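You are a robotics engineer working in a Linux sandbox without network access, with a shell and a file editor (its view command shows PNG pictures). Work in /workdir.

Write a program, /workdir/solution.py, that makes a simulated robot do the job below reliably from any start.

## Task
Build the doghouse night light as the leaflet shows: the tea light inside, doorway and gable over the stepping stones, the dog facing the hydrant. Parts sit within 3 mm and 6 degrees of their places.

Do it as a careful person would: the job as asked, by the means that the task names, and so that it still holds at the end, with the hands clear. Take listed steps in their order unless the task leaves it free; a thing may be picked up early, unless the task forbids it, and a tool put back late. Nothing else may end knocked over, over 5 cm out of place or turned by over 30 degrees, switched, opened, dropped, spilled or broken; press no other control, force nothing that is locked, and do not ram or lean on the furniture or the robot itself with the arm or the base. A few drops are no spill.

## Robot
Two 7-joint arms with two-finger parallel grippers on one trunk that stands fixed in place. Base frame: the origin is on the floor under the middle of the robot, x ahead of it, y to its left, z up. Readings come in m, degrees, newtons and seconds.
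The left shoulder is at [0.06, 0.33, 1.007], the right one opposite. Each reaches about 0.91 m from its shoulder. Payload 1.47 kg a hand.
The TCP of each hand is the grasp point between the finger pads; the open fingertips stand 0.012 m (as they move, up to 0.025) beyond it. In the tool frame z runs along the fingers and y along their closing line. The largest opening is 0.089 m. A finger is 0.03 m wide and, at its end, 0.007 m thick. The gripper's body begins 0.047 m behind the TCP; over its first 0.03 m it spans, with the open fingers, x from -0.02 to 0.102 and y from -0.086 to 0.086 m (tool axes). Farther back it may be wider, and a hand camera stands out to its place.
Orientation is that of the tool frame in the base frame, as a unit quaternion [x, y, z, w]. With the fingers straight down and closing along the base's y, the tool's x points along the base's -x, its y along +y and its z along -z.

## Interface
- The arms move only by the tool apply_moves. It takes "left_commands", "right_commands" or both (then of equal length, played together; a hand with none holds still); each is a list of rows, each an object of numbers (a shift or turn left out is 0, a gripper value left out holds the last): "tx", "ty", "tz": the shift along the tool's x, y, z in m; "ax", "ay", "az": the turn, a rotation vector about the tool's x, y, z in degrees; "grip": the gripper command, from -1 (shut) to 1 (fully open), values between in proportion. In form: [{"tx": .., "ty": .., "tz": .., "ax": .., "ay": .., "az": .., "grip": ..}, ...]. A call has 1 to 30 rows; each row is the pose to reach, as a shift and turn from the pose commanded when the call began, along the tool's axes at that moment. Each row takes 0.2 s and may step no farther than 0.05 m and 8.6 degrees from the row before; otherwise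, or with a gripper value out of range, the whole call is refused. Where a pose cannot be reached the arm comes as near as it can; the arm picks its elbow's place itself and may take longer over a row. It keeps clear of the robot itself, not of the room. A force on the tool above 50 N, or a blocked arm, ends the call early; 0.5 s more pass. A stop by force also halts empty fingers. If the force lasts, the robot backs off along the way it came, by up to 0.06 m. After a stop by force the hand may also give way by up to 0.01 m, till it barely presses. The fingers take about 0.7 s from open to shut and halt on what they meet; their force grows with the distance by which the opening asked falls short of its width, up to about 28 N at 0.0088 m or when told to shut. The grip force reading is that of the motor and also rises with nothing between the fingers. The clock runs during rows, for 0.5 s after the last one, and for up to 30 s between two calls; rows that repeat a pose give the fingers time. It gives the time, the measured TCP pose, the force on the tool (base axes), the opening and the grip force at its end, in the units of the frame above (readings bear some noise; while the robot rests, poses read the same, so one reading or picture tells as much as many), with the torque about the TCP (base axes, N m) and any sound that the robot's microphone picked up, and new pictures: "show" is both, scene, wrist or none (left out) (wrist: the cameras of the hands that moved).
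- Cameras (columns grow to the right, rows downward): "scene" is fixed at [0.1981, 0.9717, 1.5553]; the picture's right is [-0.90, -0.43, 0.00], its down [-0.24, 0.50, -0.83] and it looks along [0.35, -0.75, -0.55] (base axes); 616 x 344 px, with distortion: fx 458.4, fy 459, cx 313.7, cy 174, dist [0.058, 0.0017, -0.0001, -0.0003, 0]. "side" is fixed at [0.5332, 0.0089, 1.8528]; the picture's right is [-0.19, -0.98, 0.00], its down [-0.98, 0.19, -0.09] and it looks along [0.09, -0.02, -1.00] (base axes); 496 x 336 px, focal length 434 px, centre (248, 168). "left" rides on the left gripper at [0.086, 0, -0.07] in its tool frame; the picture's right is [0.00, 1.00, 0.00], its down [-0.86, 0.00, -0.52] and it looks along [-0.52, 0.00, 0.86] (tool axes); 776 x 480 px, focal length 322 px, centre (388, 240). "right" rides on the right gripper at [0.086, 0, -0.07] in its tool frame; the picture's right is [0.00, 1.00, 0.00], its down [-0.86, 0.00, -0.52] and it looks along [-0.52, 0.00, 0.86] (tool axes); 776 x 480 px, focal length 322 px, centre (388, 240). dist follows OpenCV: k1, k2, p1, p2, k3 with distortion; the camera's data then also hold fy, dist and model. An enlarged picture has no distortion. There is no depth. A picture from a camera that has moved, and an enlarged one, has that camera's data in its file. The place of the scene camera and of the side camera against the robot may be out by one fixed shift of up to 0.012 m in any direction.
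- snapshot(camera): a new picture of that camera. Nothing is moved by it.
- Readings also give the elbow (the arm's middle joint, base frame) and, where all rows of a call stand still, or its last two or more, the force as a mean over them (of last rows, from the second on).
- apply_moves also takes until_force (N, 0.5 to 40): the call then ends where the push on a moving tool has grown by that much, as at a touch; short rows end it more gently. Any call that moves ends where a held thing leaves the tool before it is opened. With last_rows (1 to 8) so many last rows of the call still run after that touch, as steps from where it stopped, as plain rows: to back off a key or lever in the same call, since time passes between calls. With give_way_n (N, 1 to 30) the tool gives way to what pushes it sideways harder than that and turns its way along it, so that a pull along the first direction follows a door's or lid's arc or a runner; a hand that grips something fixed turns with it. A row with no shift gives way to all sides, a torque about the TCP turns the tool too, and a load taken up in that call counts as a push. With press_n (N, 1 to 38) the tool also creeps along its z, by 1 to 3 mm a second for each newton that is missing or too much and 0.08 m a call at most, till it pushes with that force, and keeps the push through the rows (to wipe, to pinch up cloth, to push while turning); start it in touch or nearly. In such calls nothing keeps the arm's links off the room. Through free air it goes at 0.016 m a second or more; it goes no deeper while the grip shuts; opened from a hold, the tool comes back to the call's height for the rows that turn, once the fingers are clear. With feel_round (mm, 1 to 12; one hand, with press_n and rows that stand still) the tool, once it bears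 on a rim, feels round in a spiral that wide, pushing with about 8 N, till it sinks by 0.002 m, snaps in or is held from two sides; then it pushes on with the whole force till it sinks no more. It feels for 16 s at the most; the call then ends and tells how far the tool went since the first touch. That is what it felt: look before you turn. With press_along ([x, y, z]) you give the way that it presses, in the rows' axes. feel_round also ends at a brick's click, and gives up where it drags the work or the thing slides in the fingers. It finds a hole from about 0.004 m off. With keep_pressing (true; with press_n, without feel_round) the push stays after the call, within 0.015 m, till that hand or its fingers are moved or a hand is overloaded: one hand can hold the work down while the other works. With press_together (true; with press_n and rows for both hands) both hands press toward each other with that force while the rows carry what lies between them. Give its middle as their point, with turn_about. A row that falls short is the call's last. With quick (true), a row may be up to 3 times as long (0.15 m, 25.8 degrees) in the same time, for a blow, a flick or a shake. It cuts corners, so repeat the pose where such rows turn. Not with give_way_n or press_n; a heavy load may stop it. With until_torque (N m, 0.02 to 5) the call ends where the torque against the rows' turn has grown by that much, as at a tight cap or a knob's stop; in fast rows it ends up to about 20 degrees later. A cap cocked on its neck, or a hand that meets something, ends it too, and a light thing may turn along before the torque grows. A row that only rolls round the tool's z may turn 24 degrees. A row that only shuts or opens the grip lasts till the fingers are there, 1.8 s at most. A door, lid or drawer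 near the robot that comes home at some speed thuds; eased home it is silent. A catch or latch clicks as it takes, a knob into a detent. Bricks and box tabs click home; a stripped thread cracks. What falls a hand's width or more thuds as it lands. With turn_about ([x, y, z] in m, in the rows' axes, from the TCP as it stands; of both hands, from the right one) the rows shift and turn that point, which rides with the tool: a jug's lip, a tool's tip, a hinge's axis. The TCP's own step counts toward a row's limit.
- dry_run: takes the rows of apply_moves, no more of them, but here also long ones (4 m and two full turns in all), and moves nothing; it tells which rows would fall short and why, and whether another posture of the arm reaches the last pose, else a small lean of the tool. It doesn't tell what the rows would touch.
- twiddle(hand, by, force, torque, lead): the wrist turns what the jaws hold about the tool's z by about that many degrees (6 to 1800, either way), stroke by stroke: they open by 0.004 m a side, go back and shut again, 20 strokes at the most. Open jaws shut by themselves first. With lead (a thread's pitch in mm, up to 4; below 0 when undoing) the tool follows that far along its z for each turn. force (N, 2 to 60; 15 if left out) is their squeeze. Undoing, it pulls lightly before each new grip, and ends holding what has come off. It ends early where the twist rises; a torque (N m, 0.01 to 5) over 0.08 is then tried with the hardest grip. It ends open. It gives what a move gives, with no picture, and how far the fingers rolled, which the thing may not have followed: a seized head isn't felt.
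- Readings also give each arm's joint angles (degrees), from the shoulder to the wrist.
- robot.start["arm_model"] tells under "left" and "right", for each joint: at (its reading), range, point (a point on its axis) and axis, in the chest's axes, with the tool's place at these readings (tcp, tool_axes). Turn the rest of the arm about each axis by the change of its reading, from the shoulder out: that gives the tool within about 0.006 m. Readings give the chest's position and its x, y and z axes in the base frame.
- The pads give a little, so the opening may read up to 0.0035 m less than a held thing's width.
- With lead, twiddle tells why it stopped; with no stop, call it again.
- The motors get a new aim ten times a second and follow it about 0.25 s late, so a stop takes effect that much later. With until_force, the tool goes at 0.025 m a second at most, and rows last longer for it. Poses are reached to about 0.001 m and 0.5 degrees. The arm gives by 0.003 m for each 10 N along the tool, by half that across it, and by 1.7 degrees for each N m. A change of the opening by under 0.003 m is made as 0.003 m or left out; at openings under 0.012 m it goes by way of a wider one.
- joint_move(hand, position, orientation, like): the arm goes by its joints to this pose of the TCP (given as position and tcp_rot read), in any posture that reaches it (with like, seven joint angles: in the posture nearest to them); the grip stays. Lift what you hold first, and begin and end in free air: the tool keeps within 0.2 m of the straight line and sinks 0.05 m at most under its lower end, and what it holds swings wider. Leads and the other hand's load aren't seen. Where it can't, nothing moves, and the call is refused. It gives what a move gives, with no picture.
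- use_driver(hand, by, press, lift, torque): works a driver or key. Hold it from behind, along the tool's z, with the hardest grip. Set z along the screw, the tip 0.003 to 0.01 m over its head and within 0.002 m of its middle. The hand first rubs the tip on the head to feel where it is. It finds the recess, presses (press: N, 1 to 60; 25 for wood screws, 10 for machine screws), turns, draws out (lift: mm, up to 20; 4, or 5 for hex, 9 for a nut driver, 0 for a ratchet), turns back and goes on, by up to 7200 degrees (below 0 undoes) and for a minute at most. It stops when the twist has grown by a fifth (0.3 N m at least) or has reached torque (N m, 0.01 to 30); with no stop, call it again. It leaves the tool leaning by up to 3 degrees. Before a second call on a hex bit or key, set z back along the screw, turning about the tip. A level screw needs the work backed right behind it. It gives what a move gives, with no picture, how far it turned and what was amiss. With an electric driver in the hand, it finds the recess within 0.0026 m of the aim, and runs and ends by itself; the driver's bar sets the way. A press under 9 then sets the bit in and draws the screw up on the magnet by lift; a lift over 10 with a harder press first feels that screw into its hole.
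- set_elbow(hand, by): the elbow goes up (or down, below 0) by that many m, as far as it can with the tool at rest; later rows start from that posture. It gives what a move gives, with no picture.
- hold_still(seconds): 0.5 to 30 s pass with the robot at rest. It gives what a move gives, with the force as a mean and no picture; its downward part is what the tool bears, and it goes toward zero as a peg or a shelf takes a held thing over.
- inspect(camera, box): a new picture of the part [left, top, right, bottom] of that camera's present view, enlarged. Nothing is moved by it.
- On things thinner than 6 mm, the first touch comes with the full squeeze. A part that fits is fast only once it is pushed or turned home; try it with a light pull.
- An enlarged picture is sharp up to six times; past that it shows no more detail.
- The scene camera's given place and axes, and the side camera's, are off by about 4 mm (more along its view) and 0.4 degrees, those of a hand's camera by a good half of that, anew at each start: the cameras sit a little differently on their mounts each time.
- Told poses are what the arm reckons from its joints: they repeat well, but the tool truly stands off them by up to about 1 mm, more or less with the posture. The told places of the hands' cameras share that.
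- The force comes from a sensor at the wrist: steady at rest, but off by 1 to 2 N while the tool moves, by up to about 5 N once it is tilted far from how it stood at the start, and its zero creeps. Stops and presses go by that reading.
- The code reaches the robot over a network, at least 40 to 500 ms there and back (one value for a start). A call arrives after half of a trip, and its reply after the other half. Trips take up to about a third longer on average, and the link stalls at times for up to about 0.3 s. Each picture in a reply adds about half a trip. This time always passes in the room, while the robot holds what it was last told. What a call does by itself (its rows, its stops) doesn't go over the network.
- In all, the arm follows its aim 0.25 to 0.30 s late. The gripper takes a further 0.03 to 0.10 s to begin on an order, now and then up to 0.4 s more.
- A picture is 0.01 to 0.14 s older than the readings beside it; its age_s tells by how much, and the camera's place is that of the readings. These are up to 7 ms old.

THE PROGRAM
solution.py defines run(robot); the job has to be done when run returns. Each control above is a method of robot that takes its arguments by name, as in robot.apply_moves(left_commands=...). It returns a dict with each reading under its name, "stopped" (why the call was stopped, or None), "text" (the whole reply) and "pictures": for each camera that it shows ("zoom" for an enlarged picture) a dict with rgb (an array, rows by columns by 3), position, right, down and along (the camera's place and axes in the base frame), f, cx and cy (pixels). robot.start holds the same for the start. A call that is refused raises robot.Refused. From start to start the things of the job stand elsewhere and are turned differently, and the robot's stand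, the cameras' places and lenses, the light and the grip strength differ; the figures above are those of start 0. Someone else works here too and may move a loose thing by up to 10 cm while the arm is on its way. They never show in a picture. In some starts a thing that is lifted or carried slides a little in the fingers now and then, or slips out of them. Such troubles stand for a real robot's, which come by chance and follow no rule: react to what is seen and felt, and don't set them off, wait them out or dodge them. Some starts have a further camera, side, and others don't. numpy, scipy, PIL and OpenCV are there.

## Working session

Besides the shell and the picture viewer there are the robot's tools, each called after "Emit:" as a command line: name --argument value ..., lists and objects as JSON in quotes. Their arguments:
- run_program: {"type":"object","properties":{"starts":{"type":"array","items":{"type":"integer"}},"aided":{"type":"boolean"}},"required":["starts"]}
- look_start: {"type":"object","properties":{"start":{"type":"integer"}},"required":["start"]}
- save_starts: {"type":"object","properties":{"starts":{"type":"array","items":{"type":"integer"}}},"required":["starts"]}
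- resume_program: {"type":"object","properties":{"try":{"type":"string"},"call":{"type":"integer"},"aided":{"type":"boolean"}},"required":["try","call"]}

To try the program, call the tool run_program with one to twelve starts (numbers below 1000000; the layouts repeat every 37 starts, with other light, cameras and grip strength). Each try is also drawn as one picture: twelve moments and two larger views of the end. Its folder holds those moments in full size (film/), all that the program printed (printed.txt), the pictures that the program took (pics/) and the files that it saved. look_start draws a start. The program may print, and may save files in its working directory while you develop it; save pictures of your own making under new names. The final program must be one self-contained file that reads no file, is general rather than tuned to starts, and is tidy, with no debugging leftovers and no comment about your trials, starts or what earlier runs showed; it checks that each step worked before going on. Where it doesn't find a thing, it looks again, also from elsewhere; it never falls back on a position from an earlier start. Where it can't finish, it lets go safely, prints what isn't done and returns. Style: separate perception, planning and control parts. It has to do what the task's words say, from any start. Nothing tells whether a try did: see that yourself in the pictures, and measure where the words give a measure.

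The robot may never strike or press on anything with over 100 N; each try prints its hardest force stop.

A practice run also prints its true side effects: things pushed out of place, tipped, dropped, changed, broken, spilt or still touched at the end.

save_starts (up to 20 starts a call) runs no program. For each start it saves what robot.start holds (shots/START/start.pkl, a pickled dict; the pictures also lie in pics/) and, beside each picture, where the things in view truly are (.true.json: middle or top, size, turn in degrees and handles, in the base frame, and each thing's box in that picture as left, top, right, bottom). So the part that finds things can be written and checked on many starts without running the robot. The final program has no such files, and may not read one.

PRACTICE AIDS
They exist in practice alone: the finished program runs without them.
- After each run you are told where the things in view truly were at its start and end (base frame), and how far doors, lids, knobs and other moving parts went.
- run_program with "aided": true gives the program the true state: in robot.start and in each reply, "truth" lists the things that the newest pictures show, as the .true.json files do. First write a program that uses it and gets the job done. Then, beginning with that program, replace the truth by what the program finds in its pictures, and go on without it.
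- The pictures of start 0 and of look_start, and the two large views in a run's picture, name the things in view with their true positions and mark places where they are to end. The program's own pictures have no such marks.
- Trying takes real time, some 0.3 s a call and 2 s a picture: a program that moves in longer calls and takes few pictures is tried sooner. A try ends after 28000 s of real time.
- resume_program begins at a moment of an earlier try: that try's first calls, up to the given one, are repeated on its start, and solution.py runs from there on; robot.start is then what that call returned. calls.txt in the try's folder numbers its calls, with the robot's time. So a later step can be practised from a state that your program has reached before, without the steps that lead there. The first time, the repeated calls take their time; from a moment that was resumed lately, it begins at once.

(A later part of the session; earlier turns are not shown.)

```bash
cd /workdir; ls; ls src tmp data; wc -l src/*.py; cat src/a_geom.py src/b_shape.py
```

```text
data
dev.py
lib0.py
mos.py
pics
runs
shots
solution.py
src
start0
stitch.py
tmp
tools.py
data:
c0.pkl
c1.pkl
c15.pkl
c16.pkl
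c19.pkl
c2.pkl
c25.pkl
c28.pkl
c30.pkl
c31.pkl
c5.pkl
c9.pkl
l0.pkl
l1.pkl
l15.pkl
l16.pkl
l19.pkl
l2.pkl
l25.pkl
l28.pkl
l30.pkl
l31.pkl
l5.pkl
l9.pkl
p0.pkl
p1.pkl
p15.pkl
p16.pkl
p19.pkl
p2.pkl
p25.pkl
p28.pkl
p30.pkl
p31.pkl
p5.pkl
p9.pkl
s0.pkl
s1.pkl
s15.pkl
s16.pkl
s19.pkl
s2.pkl
s25.pkl
s28.pkl
s30.pkl
s31.pkl
s5.pkl
s9.pkl

src:
a_geom.py
b_shape.py
c_kit.py
d_fit.py
e_find.py
e_scene.py
explore.py
f_robot.py
g_motion.py
h_plan.py
i_arm.py
kin.py

tmp:
all.sh
cal.py
cams5.pkl
collect.py
dogcams.pkl
k.py
leaf.png
leafA.png
leafB.png
leafC.png
m1.png
m2.png
m3.png
main.py
mount5.pkl
mount5b.pkl
o1.txt
o2.txt
showsurvey.py
side0.png
side1.png
side2.png
side3.png
t.py
t2.py
t3.py
t4.py
v.png
   92 src/a_geom.py
  161 src/b_shape.py
  200 src/c_kit.py
  204 src/d_fit.py
  338 src/e_find.py
  174 src/e_scene.py
   54 src/explore.py
  131 src/f_robot.py
  148 src/g_motion.py
  227 src/h_plan.py
  128 src/i_arm.py
   54 src/kin.py
 1911 total
import functools
import itertools
from dataclasses import dataclass, field

import cv2
import numpy as np
from scipy.spatial import ConvexHull
from scipy.spatial.transform import Rotation

MM = 1e-3
X, Y, Z = np.eye(3)


# ======================================================================
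# Geometry
# ======================================================================

def unit(v):
    v = np.asarray(v, float)
    return v / np.maximum(np.linalg.norm(v, axis=-1, keepdims=True), 1e-12)


def pose(position=(0, 0, 0), rotation=None):
    T = np.eye(4)
    T[:3, 3] = position
    if rotation is not None:
        T[:3, :3] = rotation
    return T


def turn(axis, degrees):
    return pose(rotation=Rotation.from_rotvec(unit(axis) * degrees, degrees=True).as_matrix())


def shift(x=0.0, y=0.0, z=0.0):
    return pose((x, y, z))


def moved(T, offset):
    """T, displaced by an offset given in the outer frame."""
    return pose(offset) @ T


def inverse(T):
    return pose(-T[:3, :3].T @ T[:3, 3], T[:3, :3].T)


def carry(T, points):
    return points @ T[:3, :3].T + T[:3, 3]


def rotvec(R):
    return Rotation.from_matrix(R).as_rotvec()


def nudge(T, twist):
    """T, shifted by twist[:3] and turned by twist[3:], both in its own axes."""
    return T @ pose(twist[:3], Rotation.from_rotvec(twist[3:]).as_matrix())


def twist_between(A, B):
    """The twist that nudges A into B."""
    D = inverse(A) @ B
    return np.r_[D[:3, 3], rotvec(D[:3, :3])]


def gap(A, B):
    """Distance (m) and angle (degrees) between two poses."""
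    twist = twist_between(A, B)
    return np.linalg.norm(twist[:3]), np.degrees(np.linalg.norm(twist[3:]))


def angle_between(a, b):
    return np.degrees(np.arccos(np.clip(unit(a) @ unit(b), -1, 1)))


def align(a, b):
    """The smallest rotation that takes direction a to direction b."""
    axis = np.cross(a, b)
    if np.linalg.norm(axis) < 1e-9:
        axis = np.cross(a, X if abs(unit(a)[0]) < 0.9 else Y)
    return turn(axis, angle_between(a, b))


def heading(v):
    return np.degrees(np.arctan2(v[1], v[0]))


def direction(azimuth, elevation):
    """The direction of a look toward an azimuth, so many degrees below the horizon."""
    a, e = np.radians([azimuth, elevation])
    return np.array([np.cos(a) * np.cos(e), np.sin(a) * np.cos(e), -np.sin(e)])


# ======================================================================
# Shapes: unions of convex pieces, written down in millimetres
# ======================================================================

def box(x, y, z):
    """Corners of a box; each side is a (low, high) pair, or a half width."""
    sides = [side if isinstance(side, tuple) else (-side, side) for side in (x, y, z)]
    return np.array(list(itertools.product(*sides)), float)


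def slab(outline, half):
    """An outline in x and z, drawn out along y."""
    sides = half if isinstance(half, tuple) else (-half, half)
    return np.array([(x, y, z) for x, z in outline for y in sides], float)


def oval(x, y, rx, ry=None, corners=24):
    a = np.linspace(0, 2 * np.pi, corners, endpoint=False)
    return np.column_stack([x + rx * np.cos(a), y + (ry or rx) * np.sin(a)])


def oblong(x, y, hx, hy):
    return np.array([(x - hx, y - hy), (x + hx, y - hy), (x + hx, y + hy), (x - hx, y + hy)])


def lathe(*profile, corners=20):
    """A body of revolution about z, from (radius, height) pairs."""
    return np.array([(x, y, z) for r, z in profile for x, y in oval(0, 0, r, corners=corners)])


def peg(hx, hy, length, top=0.0, chamfer=1.5):
    return np.vstack([box(hx, hy, (chamfer - length, top)),
                      box(hx - chamfer, hy - chamfer, (-length, top))])


def on_top(outline, z):
    """A closed line on a level face."""
    return np.array([(x, y, z) for x, y in outline], float), Z


def on_side(outline, y):
    """A closed line on a face that looks along y."""
    return np.array([(x, y, z) for x, z in outline], float), np.sign(y) * Y


def cut_line(a, b, spacing):
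    """Evenly spread points on a line, and the length that each stands for."""
    length = np.linalg.norm(b - a)
    n = max(1, round(length / spacing))
    return a + np.outer((np.arange(n) + 0.5) / n, b - a), length / n


class Shape:
    """Holds the faces of its pieces, and sample points on its edges and its skin.

    A piece is (corners, colour) or (corners, colour, radius of its rounded edges).
    Marks are lines on flat faces: the rims of holes.
    """

    def __init__(self, pieces, marks=(), spacing=1.5):
        hulls = [ConvexHull(piece[0] * MM) for piece in pieces]
        faces = [np.unique(h.equations.round(6) + 0.0, axis=0) for h in hulls]
        self.planes = np.vstack(faces)
        self.first_plane = np.cumsum([0] + [len(f) for f in faces[:-1]])
        self.corners = np.vstack([h.points[h.vertices] for h in hulls])
        self.piece_corners = [h.points[h.vertices] for h in hulls]
        self.colours = [piece[1] for piece in pieces]
        self.low, self.high = self.corners.min(0), self.corners.max(0)
        self.middle = (self.low + self.high) / 2
        self.radius = np.linalg.norm(self.corners - self.middle, axis=1).max()
        self._sample_edges(pieces, hulls, marks, spacing * MM)
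        self._sample_skin(hulls, 2 * spacing * MM)
        probes = np.vstack([self.corners, self.edge_point[~self.edge_is_mark]])
        self.probes = probes[np.sort(np.unique((probes / (2 * MM)).round(), axis=0, return_index=True)[1])]

    def piece_distances(self, points):
        """How far each point is outside each piece (a lower bound; negative inside)."""
        heights = points @ self.planes[:, :3].T + self.planes[:, 3]
        return np.maximum.reduceat(heights, self.first_plane, axis=1)

    def distance(self, points):
        return self.piece_distances(points).min(1)

    def hides(self, eye, points):
        """Which points cannot be seen from the eye."""
        at_eye = self.planes[:, :3] @ eye + self.planes[:, 3]
        rise = (points - eye) @ self.planes[:, :3].T
        crossing = -at_eye / np.where(rise == 0, 1e-12, rise)
        enter = np.maximum.reduceat(np.where(rise < 0, crossing, 0), self.first_plane, axis=1)
        leave = np.minimum.reduceat(np.where(rise >= 0, crossing, 1), self.first_plane, axis=1)
        return (enter < np.minimum(leave, 1)).any(1)

    def _sample_edges(self, pieces, hulls, marks, spacing):
        rows = []
        for index, (piece, hull) in enumerate(zip(pieces, hulls)):
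            rounding = piece[2] * MM if len(piece) > 2 else 0.0
            for i, neighbours in enumerate(hull.neighbors):
                for k, j in enumerate(neighbours):
                    n1, n2 = hull.equations[i, :3], hull.equations[j, :3]
                    if j > i and n1 @ n2 < 0.9999:
                        a, b = hull.points[np.delete(hull.simplices[i], k)]
                        points, length = cut_line(a, b, spacing)
                        rows += [np.r_[p, unit(b - a), n1, n2, length, rounding, index] for p in points]
        for line, normal in marks:
            for a, b in zip(line * MM, np.roll(line, 1, axis=0) * MM):
                points, length = cut_line(a, b, spacing)
                rows += [np.r_[p, unit(b - a), normal, normal, length, 0, -1] for p in points]
        rows = np.array(rows)
        owner = rows[:, 14].astype(int)
        depth = self.piece_distances(rows[:, :3])
        alike = np.array(self.colours)[owner, None] == np.array(self.colours)
        buried = depth < np.where(alike, 0.05 * MM, -0.05 * MM)
        buried[np.arange(len(rows)), owner] = False
        on_skin = np.abs(depth.min(1)) < 0.1 * MM
        rows = rows[np.where(owner < 0, on_skin, ~buried.any(1))]
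        self.edge_point, self.edge_along = rows[:, 0:3], rows[:, 3:6]
        self.edge_n1, self.edge_n2 = rows[:, 6:9], rows[:, 9:12]
        self.edge_length, self.edge_rounding = rows[:, 12], rows[:, 13]
        self.edge_is_mark = rows[:, 14] < 0
        self.edge_is_sharp = self.edge_is_mark | (np.sum(self.edge_n1 * self.edge_n2, 1) < 0.72)

    def _sample_skin(self, hulls, spacing):
        rng = np.random.default_rng(0)
        points, normals, owners = [], [], []
        for index, hull in enumerate(hulls):
            triangles = hull.points[hull.simplices]
            area = np.linalg.norm(np.cross(*(triangles[:, 1:] - triangles[:, :1]).swapaxes(0, 1)), axis=1)
            n = int(hull.area / spacing ** 2) + 1
            chosen = np.searchsorted(np.cumsum(area) / area.sum(), (np.arange(n) + 0.5) / n)
            points.append(np.einsum("nk,nkj->nj", rng.dirichlet((1, 1, 1), n), triangles[chosen]))
            normals.append(hull.equations[chosen, :3])
            owners.append(np.full(n, index))
        points, normals, owners = map(np.concatenate, (points, normals, owners))
        bare = self.distance(points + 0.1 * MM * normals) > 0
        self.skin_point, self.skin_normal = points[bare], normals[bare]
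        self.skin_colour = np.array(self.colours)[owners[bare]]


@dataclass(eq=False)
class Body:
    """A shape at a pose in the robot's base frame."""
    shape: Shape
    T: np.ndarray

    @property
    def middle(self):
        return carry(self.T, self.shape.middle)

    def distance(self, points):
        return self.shape.distance(carry(inverse(self.T), points))

    def hides(self, eye, points):
        hidden = np.zeros(len(points), bool)
        rays, offset = unit(points - eye), self.middle - eye
        near = np.flatnonzero(offset @ offset - (rays @ offset) ** 2 < self.shape.radius ** 2)
        if len(near):
            back = inverse(self.T)
            hidden[near] = self.shape.hides(carry(back, eye), carry(back, points[near]))
        return hidden
```

```bash
cd /workdir; cat src/c_kit.py
```

```text
# ======================================================================
# The kit. Plate and tray have their origin in the middle of the house, level with
# the plate's top; the stepping stones lie toward -x. A part has its origin where
# it is seated, and z up.
# ======================================================================

PITCH = 75.0
HOUSE_HOLES = [(x * PITCH / 2, y * PITCH / 2) for y in (1, -1) for x in (1, -1)]
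FENCE_HOLES = [(x * PITCH / 2, -1.5 * PITCH) for x in (1, -1)]
TREE_HOLE, HYDRANT_HOLE, DOG_SLOT = (0.0, -81.5), (-72.5, -122.5), (-72.5, -62.5)
MAT_TOP, TABLE_TOP, RACK_TOP = -20.0, -31.0, -5.0
PLATE_HEIGHT = 0.771
TRAY_FROM_PLATE = shift(2.5 * MM, -2.5 * MM)
ROUND_PEG = lathe((2.5, -12), (4, -10), (4, 0), corners=14)


def plate_shape():
    rims = [oblong(x, y, 4.87, 4.87) for x, y in HOUSE_HOLES + FENCE_HOLES]
    rims += [oval(0, 0, 19.75, corners=40), oval(*TREE_HOLE, 4.4), oval(*HYDRANT_HOLE, 4.4),
             oblong(*DOG_SLOT, 4.4, 11.35)]
    board, recess = box((-92.4, 59.5), (-142.4, 67.5), (-18.0, 0.0)), lathe((19.75, -1), (19.75, 0), corners=40)
    return Shape([(board, "grass"), (recess, "wood")], [on_top(rim, 0.0) for rim in rims], spacing=2.0)


def table_shape():
    return Shape([(box((-212.0, 600.0), 700.0, (TABLE_TOP - 60, TABLE_TOP)), "table")], spacing=50.0)


def tray_shape():
    height = (MAT_TOP, RACK_TOP)
    racks = [box((x - 11, x + 11), (105.0, 390.0), height) for x in (90, 5, -85)]
    racks += [box((80.0, 110.0), (-465.0, -175.0), height), box((-10.0, 20.0), (-445.0, -335.0), height)]
    rims = [oblong(95, y, 4.9, 4.9) for y in (-395, -445)] + [oval(5, y, 4.4) for y in (-357, -423)]
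    board, mat = (box((-165.0, 135.0), (-475.0, 405.0), (low, MAT_TOP)) for low in (TABLE_TOP, MAT_TOP - 0.3))
    return Shape([(board, "wood"), (mat, "mat")] + [(rack, "wood", 0.3) for rack in racks],
                 [on_top(rim, RACK_TOP) for rim in rims + [oblong(-85, 245, 4.4, 11.4)]], spacing=4.0)


def post_shape(height, colour):
    bars = [box(x, y, (0.0, height)) for x in ((-9, -3), (3, 9)) for y in ((-9, -3), (3, 9))]
    return Shape([(bar, colour, 0.8) for bar in bars]
                 + [(box(4.5, 4.5, (0.0, height)), colour), (peg(4.5, 4.5, 12), "wood")])


def wall_shape():
    outline = [(s * x, z) for s in (1, -1) for x, z in ((30.5, 0), (32.5, 3), (32.5, 62), (30.5, 65))]
    return Shape([(slab(outline, 2.5), "white", 0.6)],
                 [on_side(oval(0, 32.5, 11.2), y) for y in (2.5, -2.5)], spacing=2.0)


def doorway_shape():
    outlines = [[(s * x, z) for x, z in half] for s in (1, -1) for half in (
        ((16, 0), (30.5, 0), (32.5, 3), (32.5, 62), (30.5, 65), (16, 65)),
        ((16, 30), (14.8, 36.1), (16, 65), (14.8, 65)), ((14.8, 36.1), (11.3, 41.3), (11.3, 65), (14.8, 65)),
        ((11.3, 41.3), (6.1, 44.8), (6.1, 65), (11.3, 65)), ((6.1, 44.8), (0, 46), (0, 65), (6.1, 65)))]
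    return Shape([(slab(outline, 2.5), "blue", 0.6) for outline in outlines], spacing=2.0)


def fence_shape():
    pickets = [slab([(x - 5, 0), (x + 5, 0), (x + 5, 29.5), (x, 34.3), (x - 5, 29.5)], 2.5)
               for x in np.linspace(-27.5, 27.5, 5)]
    rails = [box(30, 1.5, z) for z in ((5, 10), (20, 25))]
    return Shape([(p, "white", 0.6) for p in pickets] + [(r, "white") for r in rails], spacing=2.0)


def roof_shape():
    slopes = [slab([(s * 53.6, 0), (s * 48.3, 0), (s * 8, 30.3), (s * 8, 34.4)], 52) for s in (1, -1)]
    gable = slab([(-46.8, 0), (46.8, 0), (8, 30.5), (-8, 30.5)], 46.8)
    plug = [peg(33.5, 27.4, 8), peg(27.4, 33.5, 8)]
    return Shape([(p, "red", 0.3) for p in slopes + [box(8, 52, (30.5, 52))]]
                 + [(gable, "white")] + [(p, "wood") for p in plug],
                 [on_top(oblong(0, 0, 4.4, 4.4), 52)], spacing=3.0)


def bone_shape():
    knobs = [slab(oval(x, z, 6.5, corners=14), 6) for x in (-21, 21) for z in (4.5, 13.5)]
    return Shape([(p, "cream", 0.5) for p in knobs + [box(21, 6, (0, 18))]] + [(peg(4, 4, 12), "wood")])


def tea_light_shape():
    return Shape([(lathe((19, 0), (19, 18), corners=32), "white", 1.2),
                  (lathe((2.5, 18), (4.2, 26), (3, 31), (0.7, 38), corners=12), "flame")])


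def hydrant_shape():
    nozzles = [carry(turn(Z, a) @ turn(Y, 90), lathe((3.5, 0), (3.5, length), corners=10)) + (0, 0, 17)
               for a, length in ((90, 10), (180, 10.5), (270, 10))]
    body = [lathe((9.6, 0), (9.6, 3)), lathe((8, 3), (8, 25)),
            lathe((9.6, 25), (8.8, 28), (6, 33)), lathe((2, 33), (2, 36.5), corners=10)]
    return Shape([(p, "yellow") for p in body + nozzles] + [(ROUND_PEG, "wood")], spacing=1.2)


def tree_shape():
    crown = lathe((12, 22), (17, 28), (17, 46), (12, 60), (3, 71.5))
    return Shape([(crown, "leaf"), (lathe((7, 0), (5.5, 22), corners=14), "bark"), (ROUND_PEG, "wood")])


def dog_shape():
    trunk = [(-19.5, 13), (-17.5, 11), (16, 11), (18.5, 14), (18.5, 22), (16, 24.5), (-16.5, 24.5), (-19.5, 22)]
    head = [(11.5, 23), (18, 21), (32, 26.5), (32, 30), (20, 37), (14, 36.5), (11.5, 34)]
    tail = [(-20, 21), (-16, 23.5), (-23.5, 33), (-26.3, 31.5)]
    ear = [(11.2, 24.5), (13.8, 22), (17, 25), (17, 35), (12, 35)]
    fur = [slab(head, 6), slab(tail, 2.2), box((-19, -13), 5.5, (3, 12)), box((10, 16), 5.5, (3, 12))]
    return Shape([(slab(trunk, 6), "fur", 1.8)] + [(p, "fur", 0.8) for p in fur]
                 + [(slab(ear, 7), "bark", 0.4), (box((30.5, 33), 3, (26.5, 30.5)), "bark", 0.5),
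                    (box(22.7, 7, (0, 3)), "leaf", 0.6), (peg(11, 4, 12), "wood")])


def leaflet_shape():
    sheet = carry(turn(Y, 30), box((0, 3), 210, (0, 298))) + (0, 0, 4)
    return Shape([(sheet, "white"), (box((0, 190), 210, (0, 3)), "white")], spacing=8.0)


@dataclass(eq=False)
class Site:
    """Where jaws get a hold: their closing axis, their width (mm) and the patch (a flat box) that they press."""
    axis: np.ndarray
    width: float
    patch: np.ndarray
    flaw: float = 0.0


@dataclass(eq=False)
class Kind:
    """folds: in how many turns about z the part is the same. twirls: turns in which it only looks alike."""
    name: str
    shape: Shape
    folds: int
    sites: list
    twirls: tuple = ()
    stands: bool = False

    @property
    def symmetries(self):
        return [turn(Z, 360 * k / self.folds) for k in range(self.folds)]


def sites_round(width, heights, flaw=0.0):
    return [Site(direction(a, 0), width, carry(turn(Z, a), box(0, 2, heights)), flaw) for a in range(0, 180, 30)]


def post_kind(name, height, colour):
    sites = [Site(X, 18, box(0, 9, (0, height))), Site(Y, 18, box(9, 0, (0, height)))]
    return Kind(name, post_shape(height, colour), 4, sites, twirls=(0, 30, 60))


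def panel_kind(name, shape, face, edge):
    sites = [Site(Y, 5, box(face[0], 0, face[1])), Site(X, 65, box(0, 2.5, edge), flaw=4)]
    return Kind(name, shape, 2, sites)


ROUND = 12
TEA_LIGHT = Kind("tea light", tea_light_shape(), ROUND, sites_round(38, (1, 17)), stands=True)
HOUSE_POST = post_kind("house post", 68, "bark")
FENCE_POST = post_kind("fence post", 38, "wood")
WALL = panel_kind("window wall", wall_shape(), (25, (44, 65)), (20, 62))
DOORWAY = panel_kind("doorway wall", doorway_shape(), (25, (46, 65)), (20, 62))
FENCE = panel_kind("picket fence", fence_shape(), (19, (10, 31)), (14, 29))
ROOF = Kind("roof", roof_shape(), 2, [Site(X, 16, box(0, 22, (34, 52)))], stands=True)
BONE = Kind("bone sign", bone_shape(), 2, [Site(Y, 12, box(20, 0, (0, 18))), Site(X, 55, box(0, 5, (4, 14)), 4)])
TREE = Kind("tree", tree_shape(), ROUND, sites_round(34, (28, 46)))
HYDRANT = Kind("hydrant", hydrant_shape(), 1, [Site(Y, 20, box(3, 0, (13, 27)))] + sites_round(22, (13, 27), 2),
               twirls=tuple(range(0, 360, 30)))
DOG = Kind("dog", dog_shape(), 1, [Site(Y, 12, box((-18, 9), 0, (12, 24))),
                                   Site(X, 59.3, box((3.3, 3.4), 3, (26, 33)), flaw=6)])


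def at(x, y, z=0.0, yaw=0.0):
    """A pose from millimetres and degrees."""
    return shift(x * MM, y * MM, z * MM) @ turn(Z, yaw)


# The leaflet's steps: the kind of part, its pose on the plate, and how far (mm) it slides in.
HALF = PITCH / 2
STEPS = [
    (TEA_LIGHT, at(0, 0, -6), 6),
    *[(HOUSE_POST, at(x, y), 12) for x, y in HOUSE_HOLES],
    (WALL, at(HALF, 0, yaw=90), 68), (WALL, at(0, HALF), 68), (WALL, at(0, -HALF), 68),
    (DOORWAY, at(-HALF, 0, yaw=90), 68),
    *[(FENCE_POST, at(x, y), 12) for x, y in FENCE_HOLES],
    (FENCE, at(HALF, -PITCH, yaw=90), 68), (FENCE, at(-HALF, -PITCH, yaw=90), 68), (FENCE, at(0, -3 * HALF), 38),
    (ROOF, at(0, 0, 68, yaw=90), 8),
    (BONE, at(0, 0, 120, yaw=90), 12),
    (TREE, at(*TREE_HOLE), 12), (DOG, at(*DOG_SLOT, yaw=-90), 12), (HYDRANT, at(*HYDRANT_HOLE), 12),
]

# The seats in the tray's racks, in the same form, and the parts that come standing in them.
RACK_SEATS = [
    *[(HOUSE_POST, at(95, y, RACK_TOP), 12) for y in (-195, -245, -295, -345)],
    *[(FENCE_POST, at(95, y, RACK_TOP), 12) for y in (-395, -445)],
    *[(WALL, at(90, y, -18.3, 90), 13.3) for y in (150, 245, 340)], (DOORWAY, at(5, 150, -18.3, 90), 13.3),
    *[(FENCE, at(x, y, -18.3, 90), 13.3) for x, y in ((5, 245), (5, 340), (-85, 150))],
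    (BONE, at(-85, 340, RACK_TOP + 2, 90), 10),
    *[(DOG, at(-85, 245, RACK_TOP, yaw), 12) for yaw in (90, -90)],
    *[(kind, at(5, y, RACK_TOP, yaw), 12) for y in (-357, -423)
      for kind, yaw in ((TREE, 0), (HYDRANT, 0), (HYDRANT, 120), (HYDRANT, 240))],
]
RACKED = (HOUSE_POST, WALL, DOORWAY, FENCE, BONE)
```

```bash
cd /workdir; cat src/d_fit.py
```

```text
# ======================================================================
# Perception: fitting shapes to the edges in pictures
# ======================================================================

def sample(image, pixels):
    """The image's values at an array of (column, row) places."""
    pixels = np.asarray(pixels, np.float32)
    return cv2.remap(image, pixels[..., 0], pixels[..., 1], cv2.INTER_LINEAR,
                     borderMode=cv2.BORDER_REPLICATE)


class View:
    """A picture, the pose of its camera, and what of the robot is in its way."""

    def __init__(self, picture, T, hand=None, screens=(), cast=0.0):
        self.rgb, self.f, self.cast = picture["rgb"], picture["f"], cast
        self.centre = np.array([picture["cx"], picture["cy"]]) - 0.5
        self.size = np.array(self.rgb.shape[1::-1])
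        self.T, self.told, self.hand, self.screens = T, T, hand, list(screens)
        self.tones = cv2.GaussianBlur(np.sqrt(self.rgb.astype(np.float32) + 6), (0, 0), 0.9)

    @property
    def eye(self):
        return self.T[:3, 3]

    def project(self, points):
        """Pixels and depths of points."""
        local = (points - self.eye) @ self.T[:3, :3]
        depth = np.maximum(local[..., 2], 1e-3)
        return self.centre + self.f * local[..., :2] / depth[..., None], depth

    def frames(self, pixels, border=3):
        return np.all((pixels > border) & (pixels < self.size - 1 - border), axis=-1)

    def lands(self, pixels, height):
        """Where the rays through pixels meet a level plane."""
        rays = np.column_stack([(pixels - self.centre) / self.f, np.ones(len(pixels))]) @ self.T[:3, :3].T
        return self.eye + rays * ((height - self.eye[2]) / np.minimum(rays[:, 2], -1e-3))[:, None]

    def sees(self, points, bodies):
        seen = self.frames(self.project(points)[0])
        for body in [*bodies, *self.screens]:
            index = np.flatnonzero(seen)
            seen[index] = ~body.hides(self.eye, points[index])
        return seen


@dataclass
class Outline:
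    """The edges of a body that show in one view, as samples in the body's frame."""
    point: np.ndarray
    along: np.ndarray
    weight: np.ndarray
    outward: np.ndarray
    is_rim: np.ndarray


def outline(view, body, others=(), most=400):
    s = body.shape
    ray = unit(carry(inverse(body.T), view.eye) - s.edge_point)
    front1, front2 = np.sum(ray * s.edge_n1, 1) > 0, np.sum(ray * s.edge_n2, 1) > 0
    is_rim = front1 != front2
    across = np.cross(ray, s.edge_along)
    shown = np.linalg.norm(across, axis=1)
    index = np.flatnonzero((is_rim | (front1 & s.edge_is_sharp)) & (shown > 0.25))
    index = index[view.frames(view.project(carry(body.T, s.edge_point[index]))[0])]
    if len(index) > 1.5 * most:
        index = index[np.linspace(0, len(index) - 1, int(1.5 * most)).astype(int)]
    both = s.edge_n1[index] + s.edge_n2[index]
    seen = view.sees(carry(body.T, s.edge_point[index] + 0.2 * MM * unit(both)), [body, *others])
    index, both = index[seen], both[seen]
    side = unit(across[index]) * np.sign(np.sum(across[index] * both, 1))[:, None]
    outward = np.where(is_rim[index, None], side, unit(both))
    inset = both / (1 + np.sum(s.edge_n1[index] * s.edge_n2[index], 1))[:, None]
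    point = s.edge_point[index] + s.edge_rounding[index, None] * (outward - inset)
    trusted = is_rim[index] | s.edge_is_mark[index]
    weight = s.edge_length[index] * shown[index] * np.where(trusted, 1.0, 0.35)
    return Outline(point, s.edge_along[index], weight, outward, is_rim[index])


def edge_pixels(view, T, edges):
    """Pixels, depths and picture normals of an outline whose body is at T."""
    pixels, depth = view.project(carry(T, edges.point))
    tangent = unit(view.project(carry(T, edges.point + 0.1 * MM * edges.along))[0] - pixels)
    return pixels, depth, tangent[:, ::-1] * (1, -1)


def nearest_edges(view, pixels, normals, reach):
    """Looks along each normal for an edge; gives its offset (pixels) and how clear it is (0..1)."""
    span = int(np.ceil(2 * reach)) + 2
    steps = np.arange(-span, span + 1)
    line = pixels[:, None] + steps[:, None] * normals[:, None]
    beside = 1.5 * normals[:, None, ::-1] * (1, -1)
    tones = [sample(view.tones, line + k * beside) for k in (-1, 0, 1)]
    profile = sum(tones) / 3
    slope = np.linalg.norm(profile[:, 2:] - profile[:, :-2], axis=2) / 2
    sideways = np.linalg.norm(tones[2] - tones[0], axis=2)[:, 2:-2] / 3
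    before, here, after = slope[:, :-2], slope[:, 1:-1], slope[:, 2:]
    clear = np.maximum(here - sideways - 0.04, 0) * ((here >= before) & (here > after))
    merit = clear ** 0.7 * np.exp(-0.5 * (steps[2:-2] / reach) ** 2)
    best = np.arange(len(pixels)), merit.argmax(1)
    bend = np.maximum(2 * here[best] - before[best] - after[best], 1e-6)
    offset = steps[2:-2][best[1]] + np.clip(0.5 * (after[best] - before[best]) / bend, -0.5, 0.5)
    return offset, clear[best] / (clear[best] + 0.12)


def slack(distance, degrees):
    """Standard deviations of a twist, from one figure or three for each half."""
    return np.r_[np.broadcast_to(distance, 3), np.radians(np.broadcast_to(degrees, 3))]


class Fit:
    """Moves bodies, and cameras, until their outlines lie on the edges in the views.

    free: {body: slack of its present pose}. anchors: bodies of known pose, which hold the
    cameras. others: bodies that only hide things. view_slack: how far each camera may be from
    its told pose. mount_slack: the same for an error that all views of one hand share.
    """

    def __init__(self, views, free, anchors=(), others=(), view_slack=None, mount_slack=None):
        self.views, self.free = list(views), dict(free)
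        self.shown = [*free, *anchors]
        self.bodies = self.shown + [b for b in others if b not in self.shown]
        self.start = {body: body.T for body in free}
        self.slack = dict(free)
        if view_slack is not None:
            self.slack.update({view: view_slack for view in views})
        if mount_slack is not None:
            self.slack.update({view.hand: mount_slack for view in views})
        self.column = {key: slice(6 * i, 6 * i + 6) for i, key in enumerate(self.slack)}
        self.state = np.zeros(6 * len(self.slack))
        self.prior = 1 / np.concatenate(list(self.slack.values())) ** 2
        self.information = np.diag(self.prior)

    def go_on_from(self, earlier):
        """Takes over the camera errors that an earlier fit has found."""
        for key in self.column.keys() - self.free.keys():
            self.state[self.column[key]] = earlier.twist(key)
        return self

    def run(self, reaches=(3, 2, 1.2, 0.7, 0.5)):
        """One round for each reach: how far (mm) an edge may be from where it is expected."""
        for reach in reaches:
            pairs = [(view, body, outline(view, body, [b for b in self.bodies if b is not body]))
                     for view in self.views for body in self.shown]
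            pairs = [pair for pair in pairs if len(pair[2].point) > 5]
            for _ in range(2 if pairs else 0):
                self._step(*map(np.concatenate, zip(*[self._equations(*p, reach * MM) for p in pairs])))
        return self

    def twist(self, key):
        return self.state[self.column[key]] if key in self.column else np.zeros(6)

    def spread(self, key):
        """What is left of the uncertainty of a body's or camera's twist."""
        return np.sqrt(np.diag(np.linalg.inv(self.information))[self.column[key]])

    def _equations(self, view, body, edges, reach):
        pixels, depth, normals = edge_pixels(view, body.T, edges)
        per_metre = view.f / np.median(depth)
        reach = max(reach * per_metre, 1.3)
        offset, clear = nearest_edges(view, pixels, normals, reach)
        local = carry(inverse(view.T) @ body.T, edges.point)
        slope = np.column_stack([normals, -np.sum(normals * local[:, :2], 1) / depth]) * (view.f / depth)[:, None]
        J = np.zeros((len(offset), len(self.state)))
        for key in (view, view.hand):
            if key in self.column:
                J[:, self.column[key]] = -np.hstack([slope, np.cross(local, slope)])
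        if body in self.column:
            slope = slope @ view.T[:3, :3].T @ body.T[:3, :3]
            J[:, self.column[body]] = np.hstack([slope, np.cross(edges.point, slope)])
        noise = np.hypot(0.4, 0.15 * MM * per_metre)
        weight = clear * edges.weight / (8 * MM) / noise ** 2
        return J, offset, weight, np.full(len(offset), max(0.6 * reach, 1.2 * noise))

    def _step(self, J, offset, weight, scale):
        step = np.zeros(len(self.state))
        for widening in (2.0, 1.3, 1.0, 1.0):
            robust = weight / (1 + ((offset - J @ step) / (widening * scale)) ** 2) ** 2
            self.information = (J.T * robust) @ J + np.diag(self.prior)
            step = np.linalg.solve(self.information, (J.T * robust) @ offset - self.prior * self.state)
        self.state += step
        for body in self.free:
            body.T = nudge(body.T, step[self.column[body]])
            self.state[self.column[body]] = twist_between(self.start[body], body.T)
        for view in self.views:
            if view in self.column or view.hand in self.column:
                view.T = nudge(view.told, self.twist(view) + self.twist(view.hand))


def edge_support(views, body, others=(), tolerance=0.5 * MM):
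    """The share of a body's outline that lies on edges in the views, and that outline's length."""
    found = total = 0.0
    for view in views:
        edges = outline(view, body, others)
        if len(edges.point) > 5:
            pixels, depth, normals = edge_pixels(view, body.T, edges)
            reach = max(tolerance * view.f / np.median(depth), 1.0)
            offset, clear = nearest_edges(view, pixels, normals, reach)
            found += edges.weight @ (np.minimum(1, 1.5 * clear) * np.exp(-0.5 * (offset / reach) ** 2))
            total += edges.weight.sum()
    return found / max(total, 1e-9), total
```

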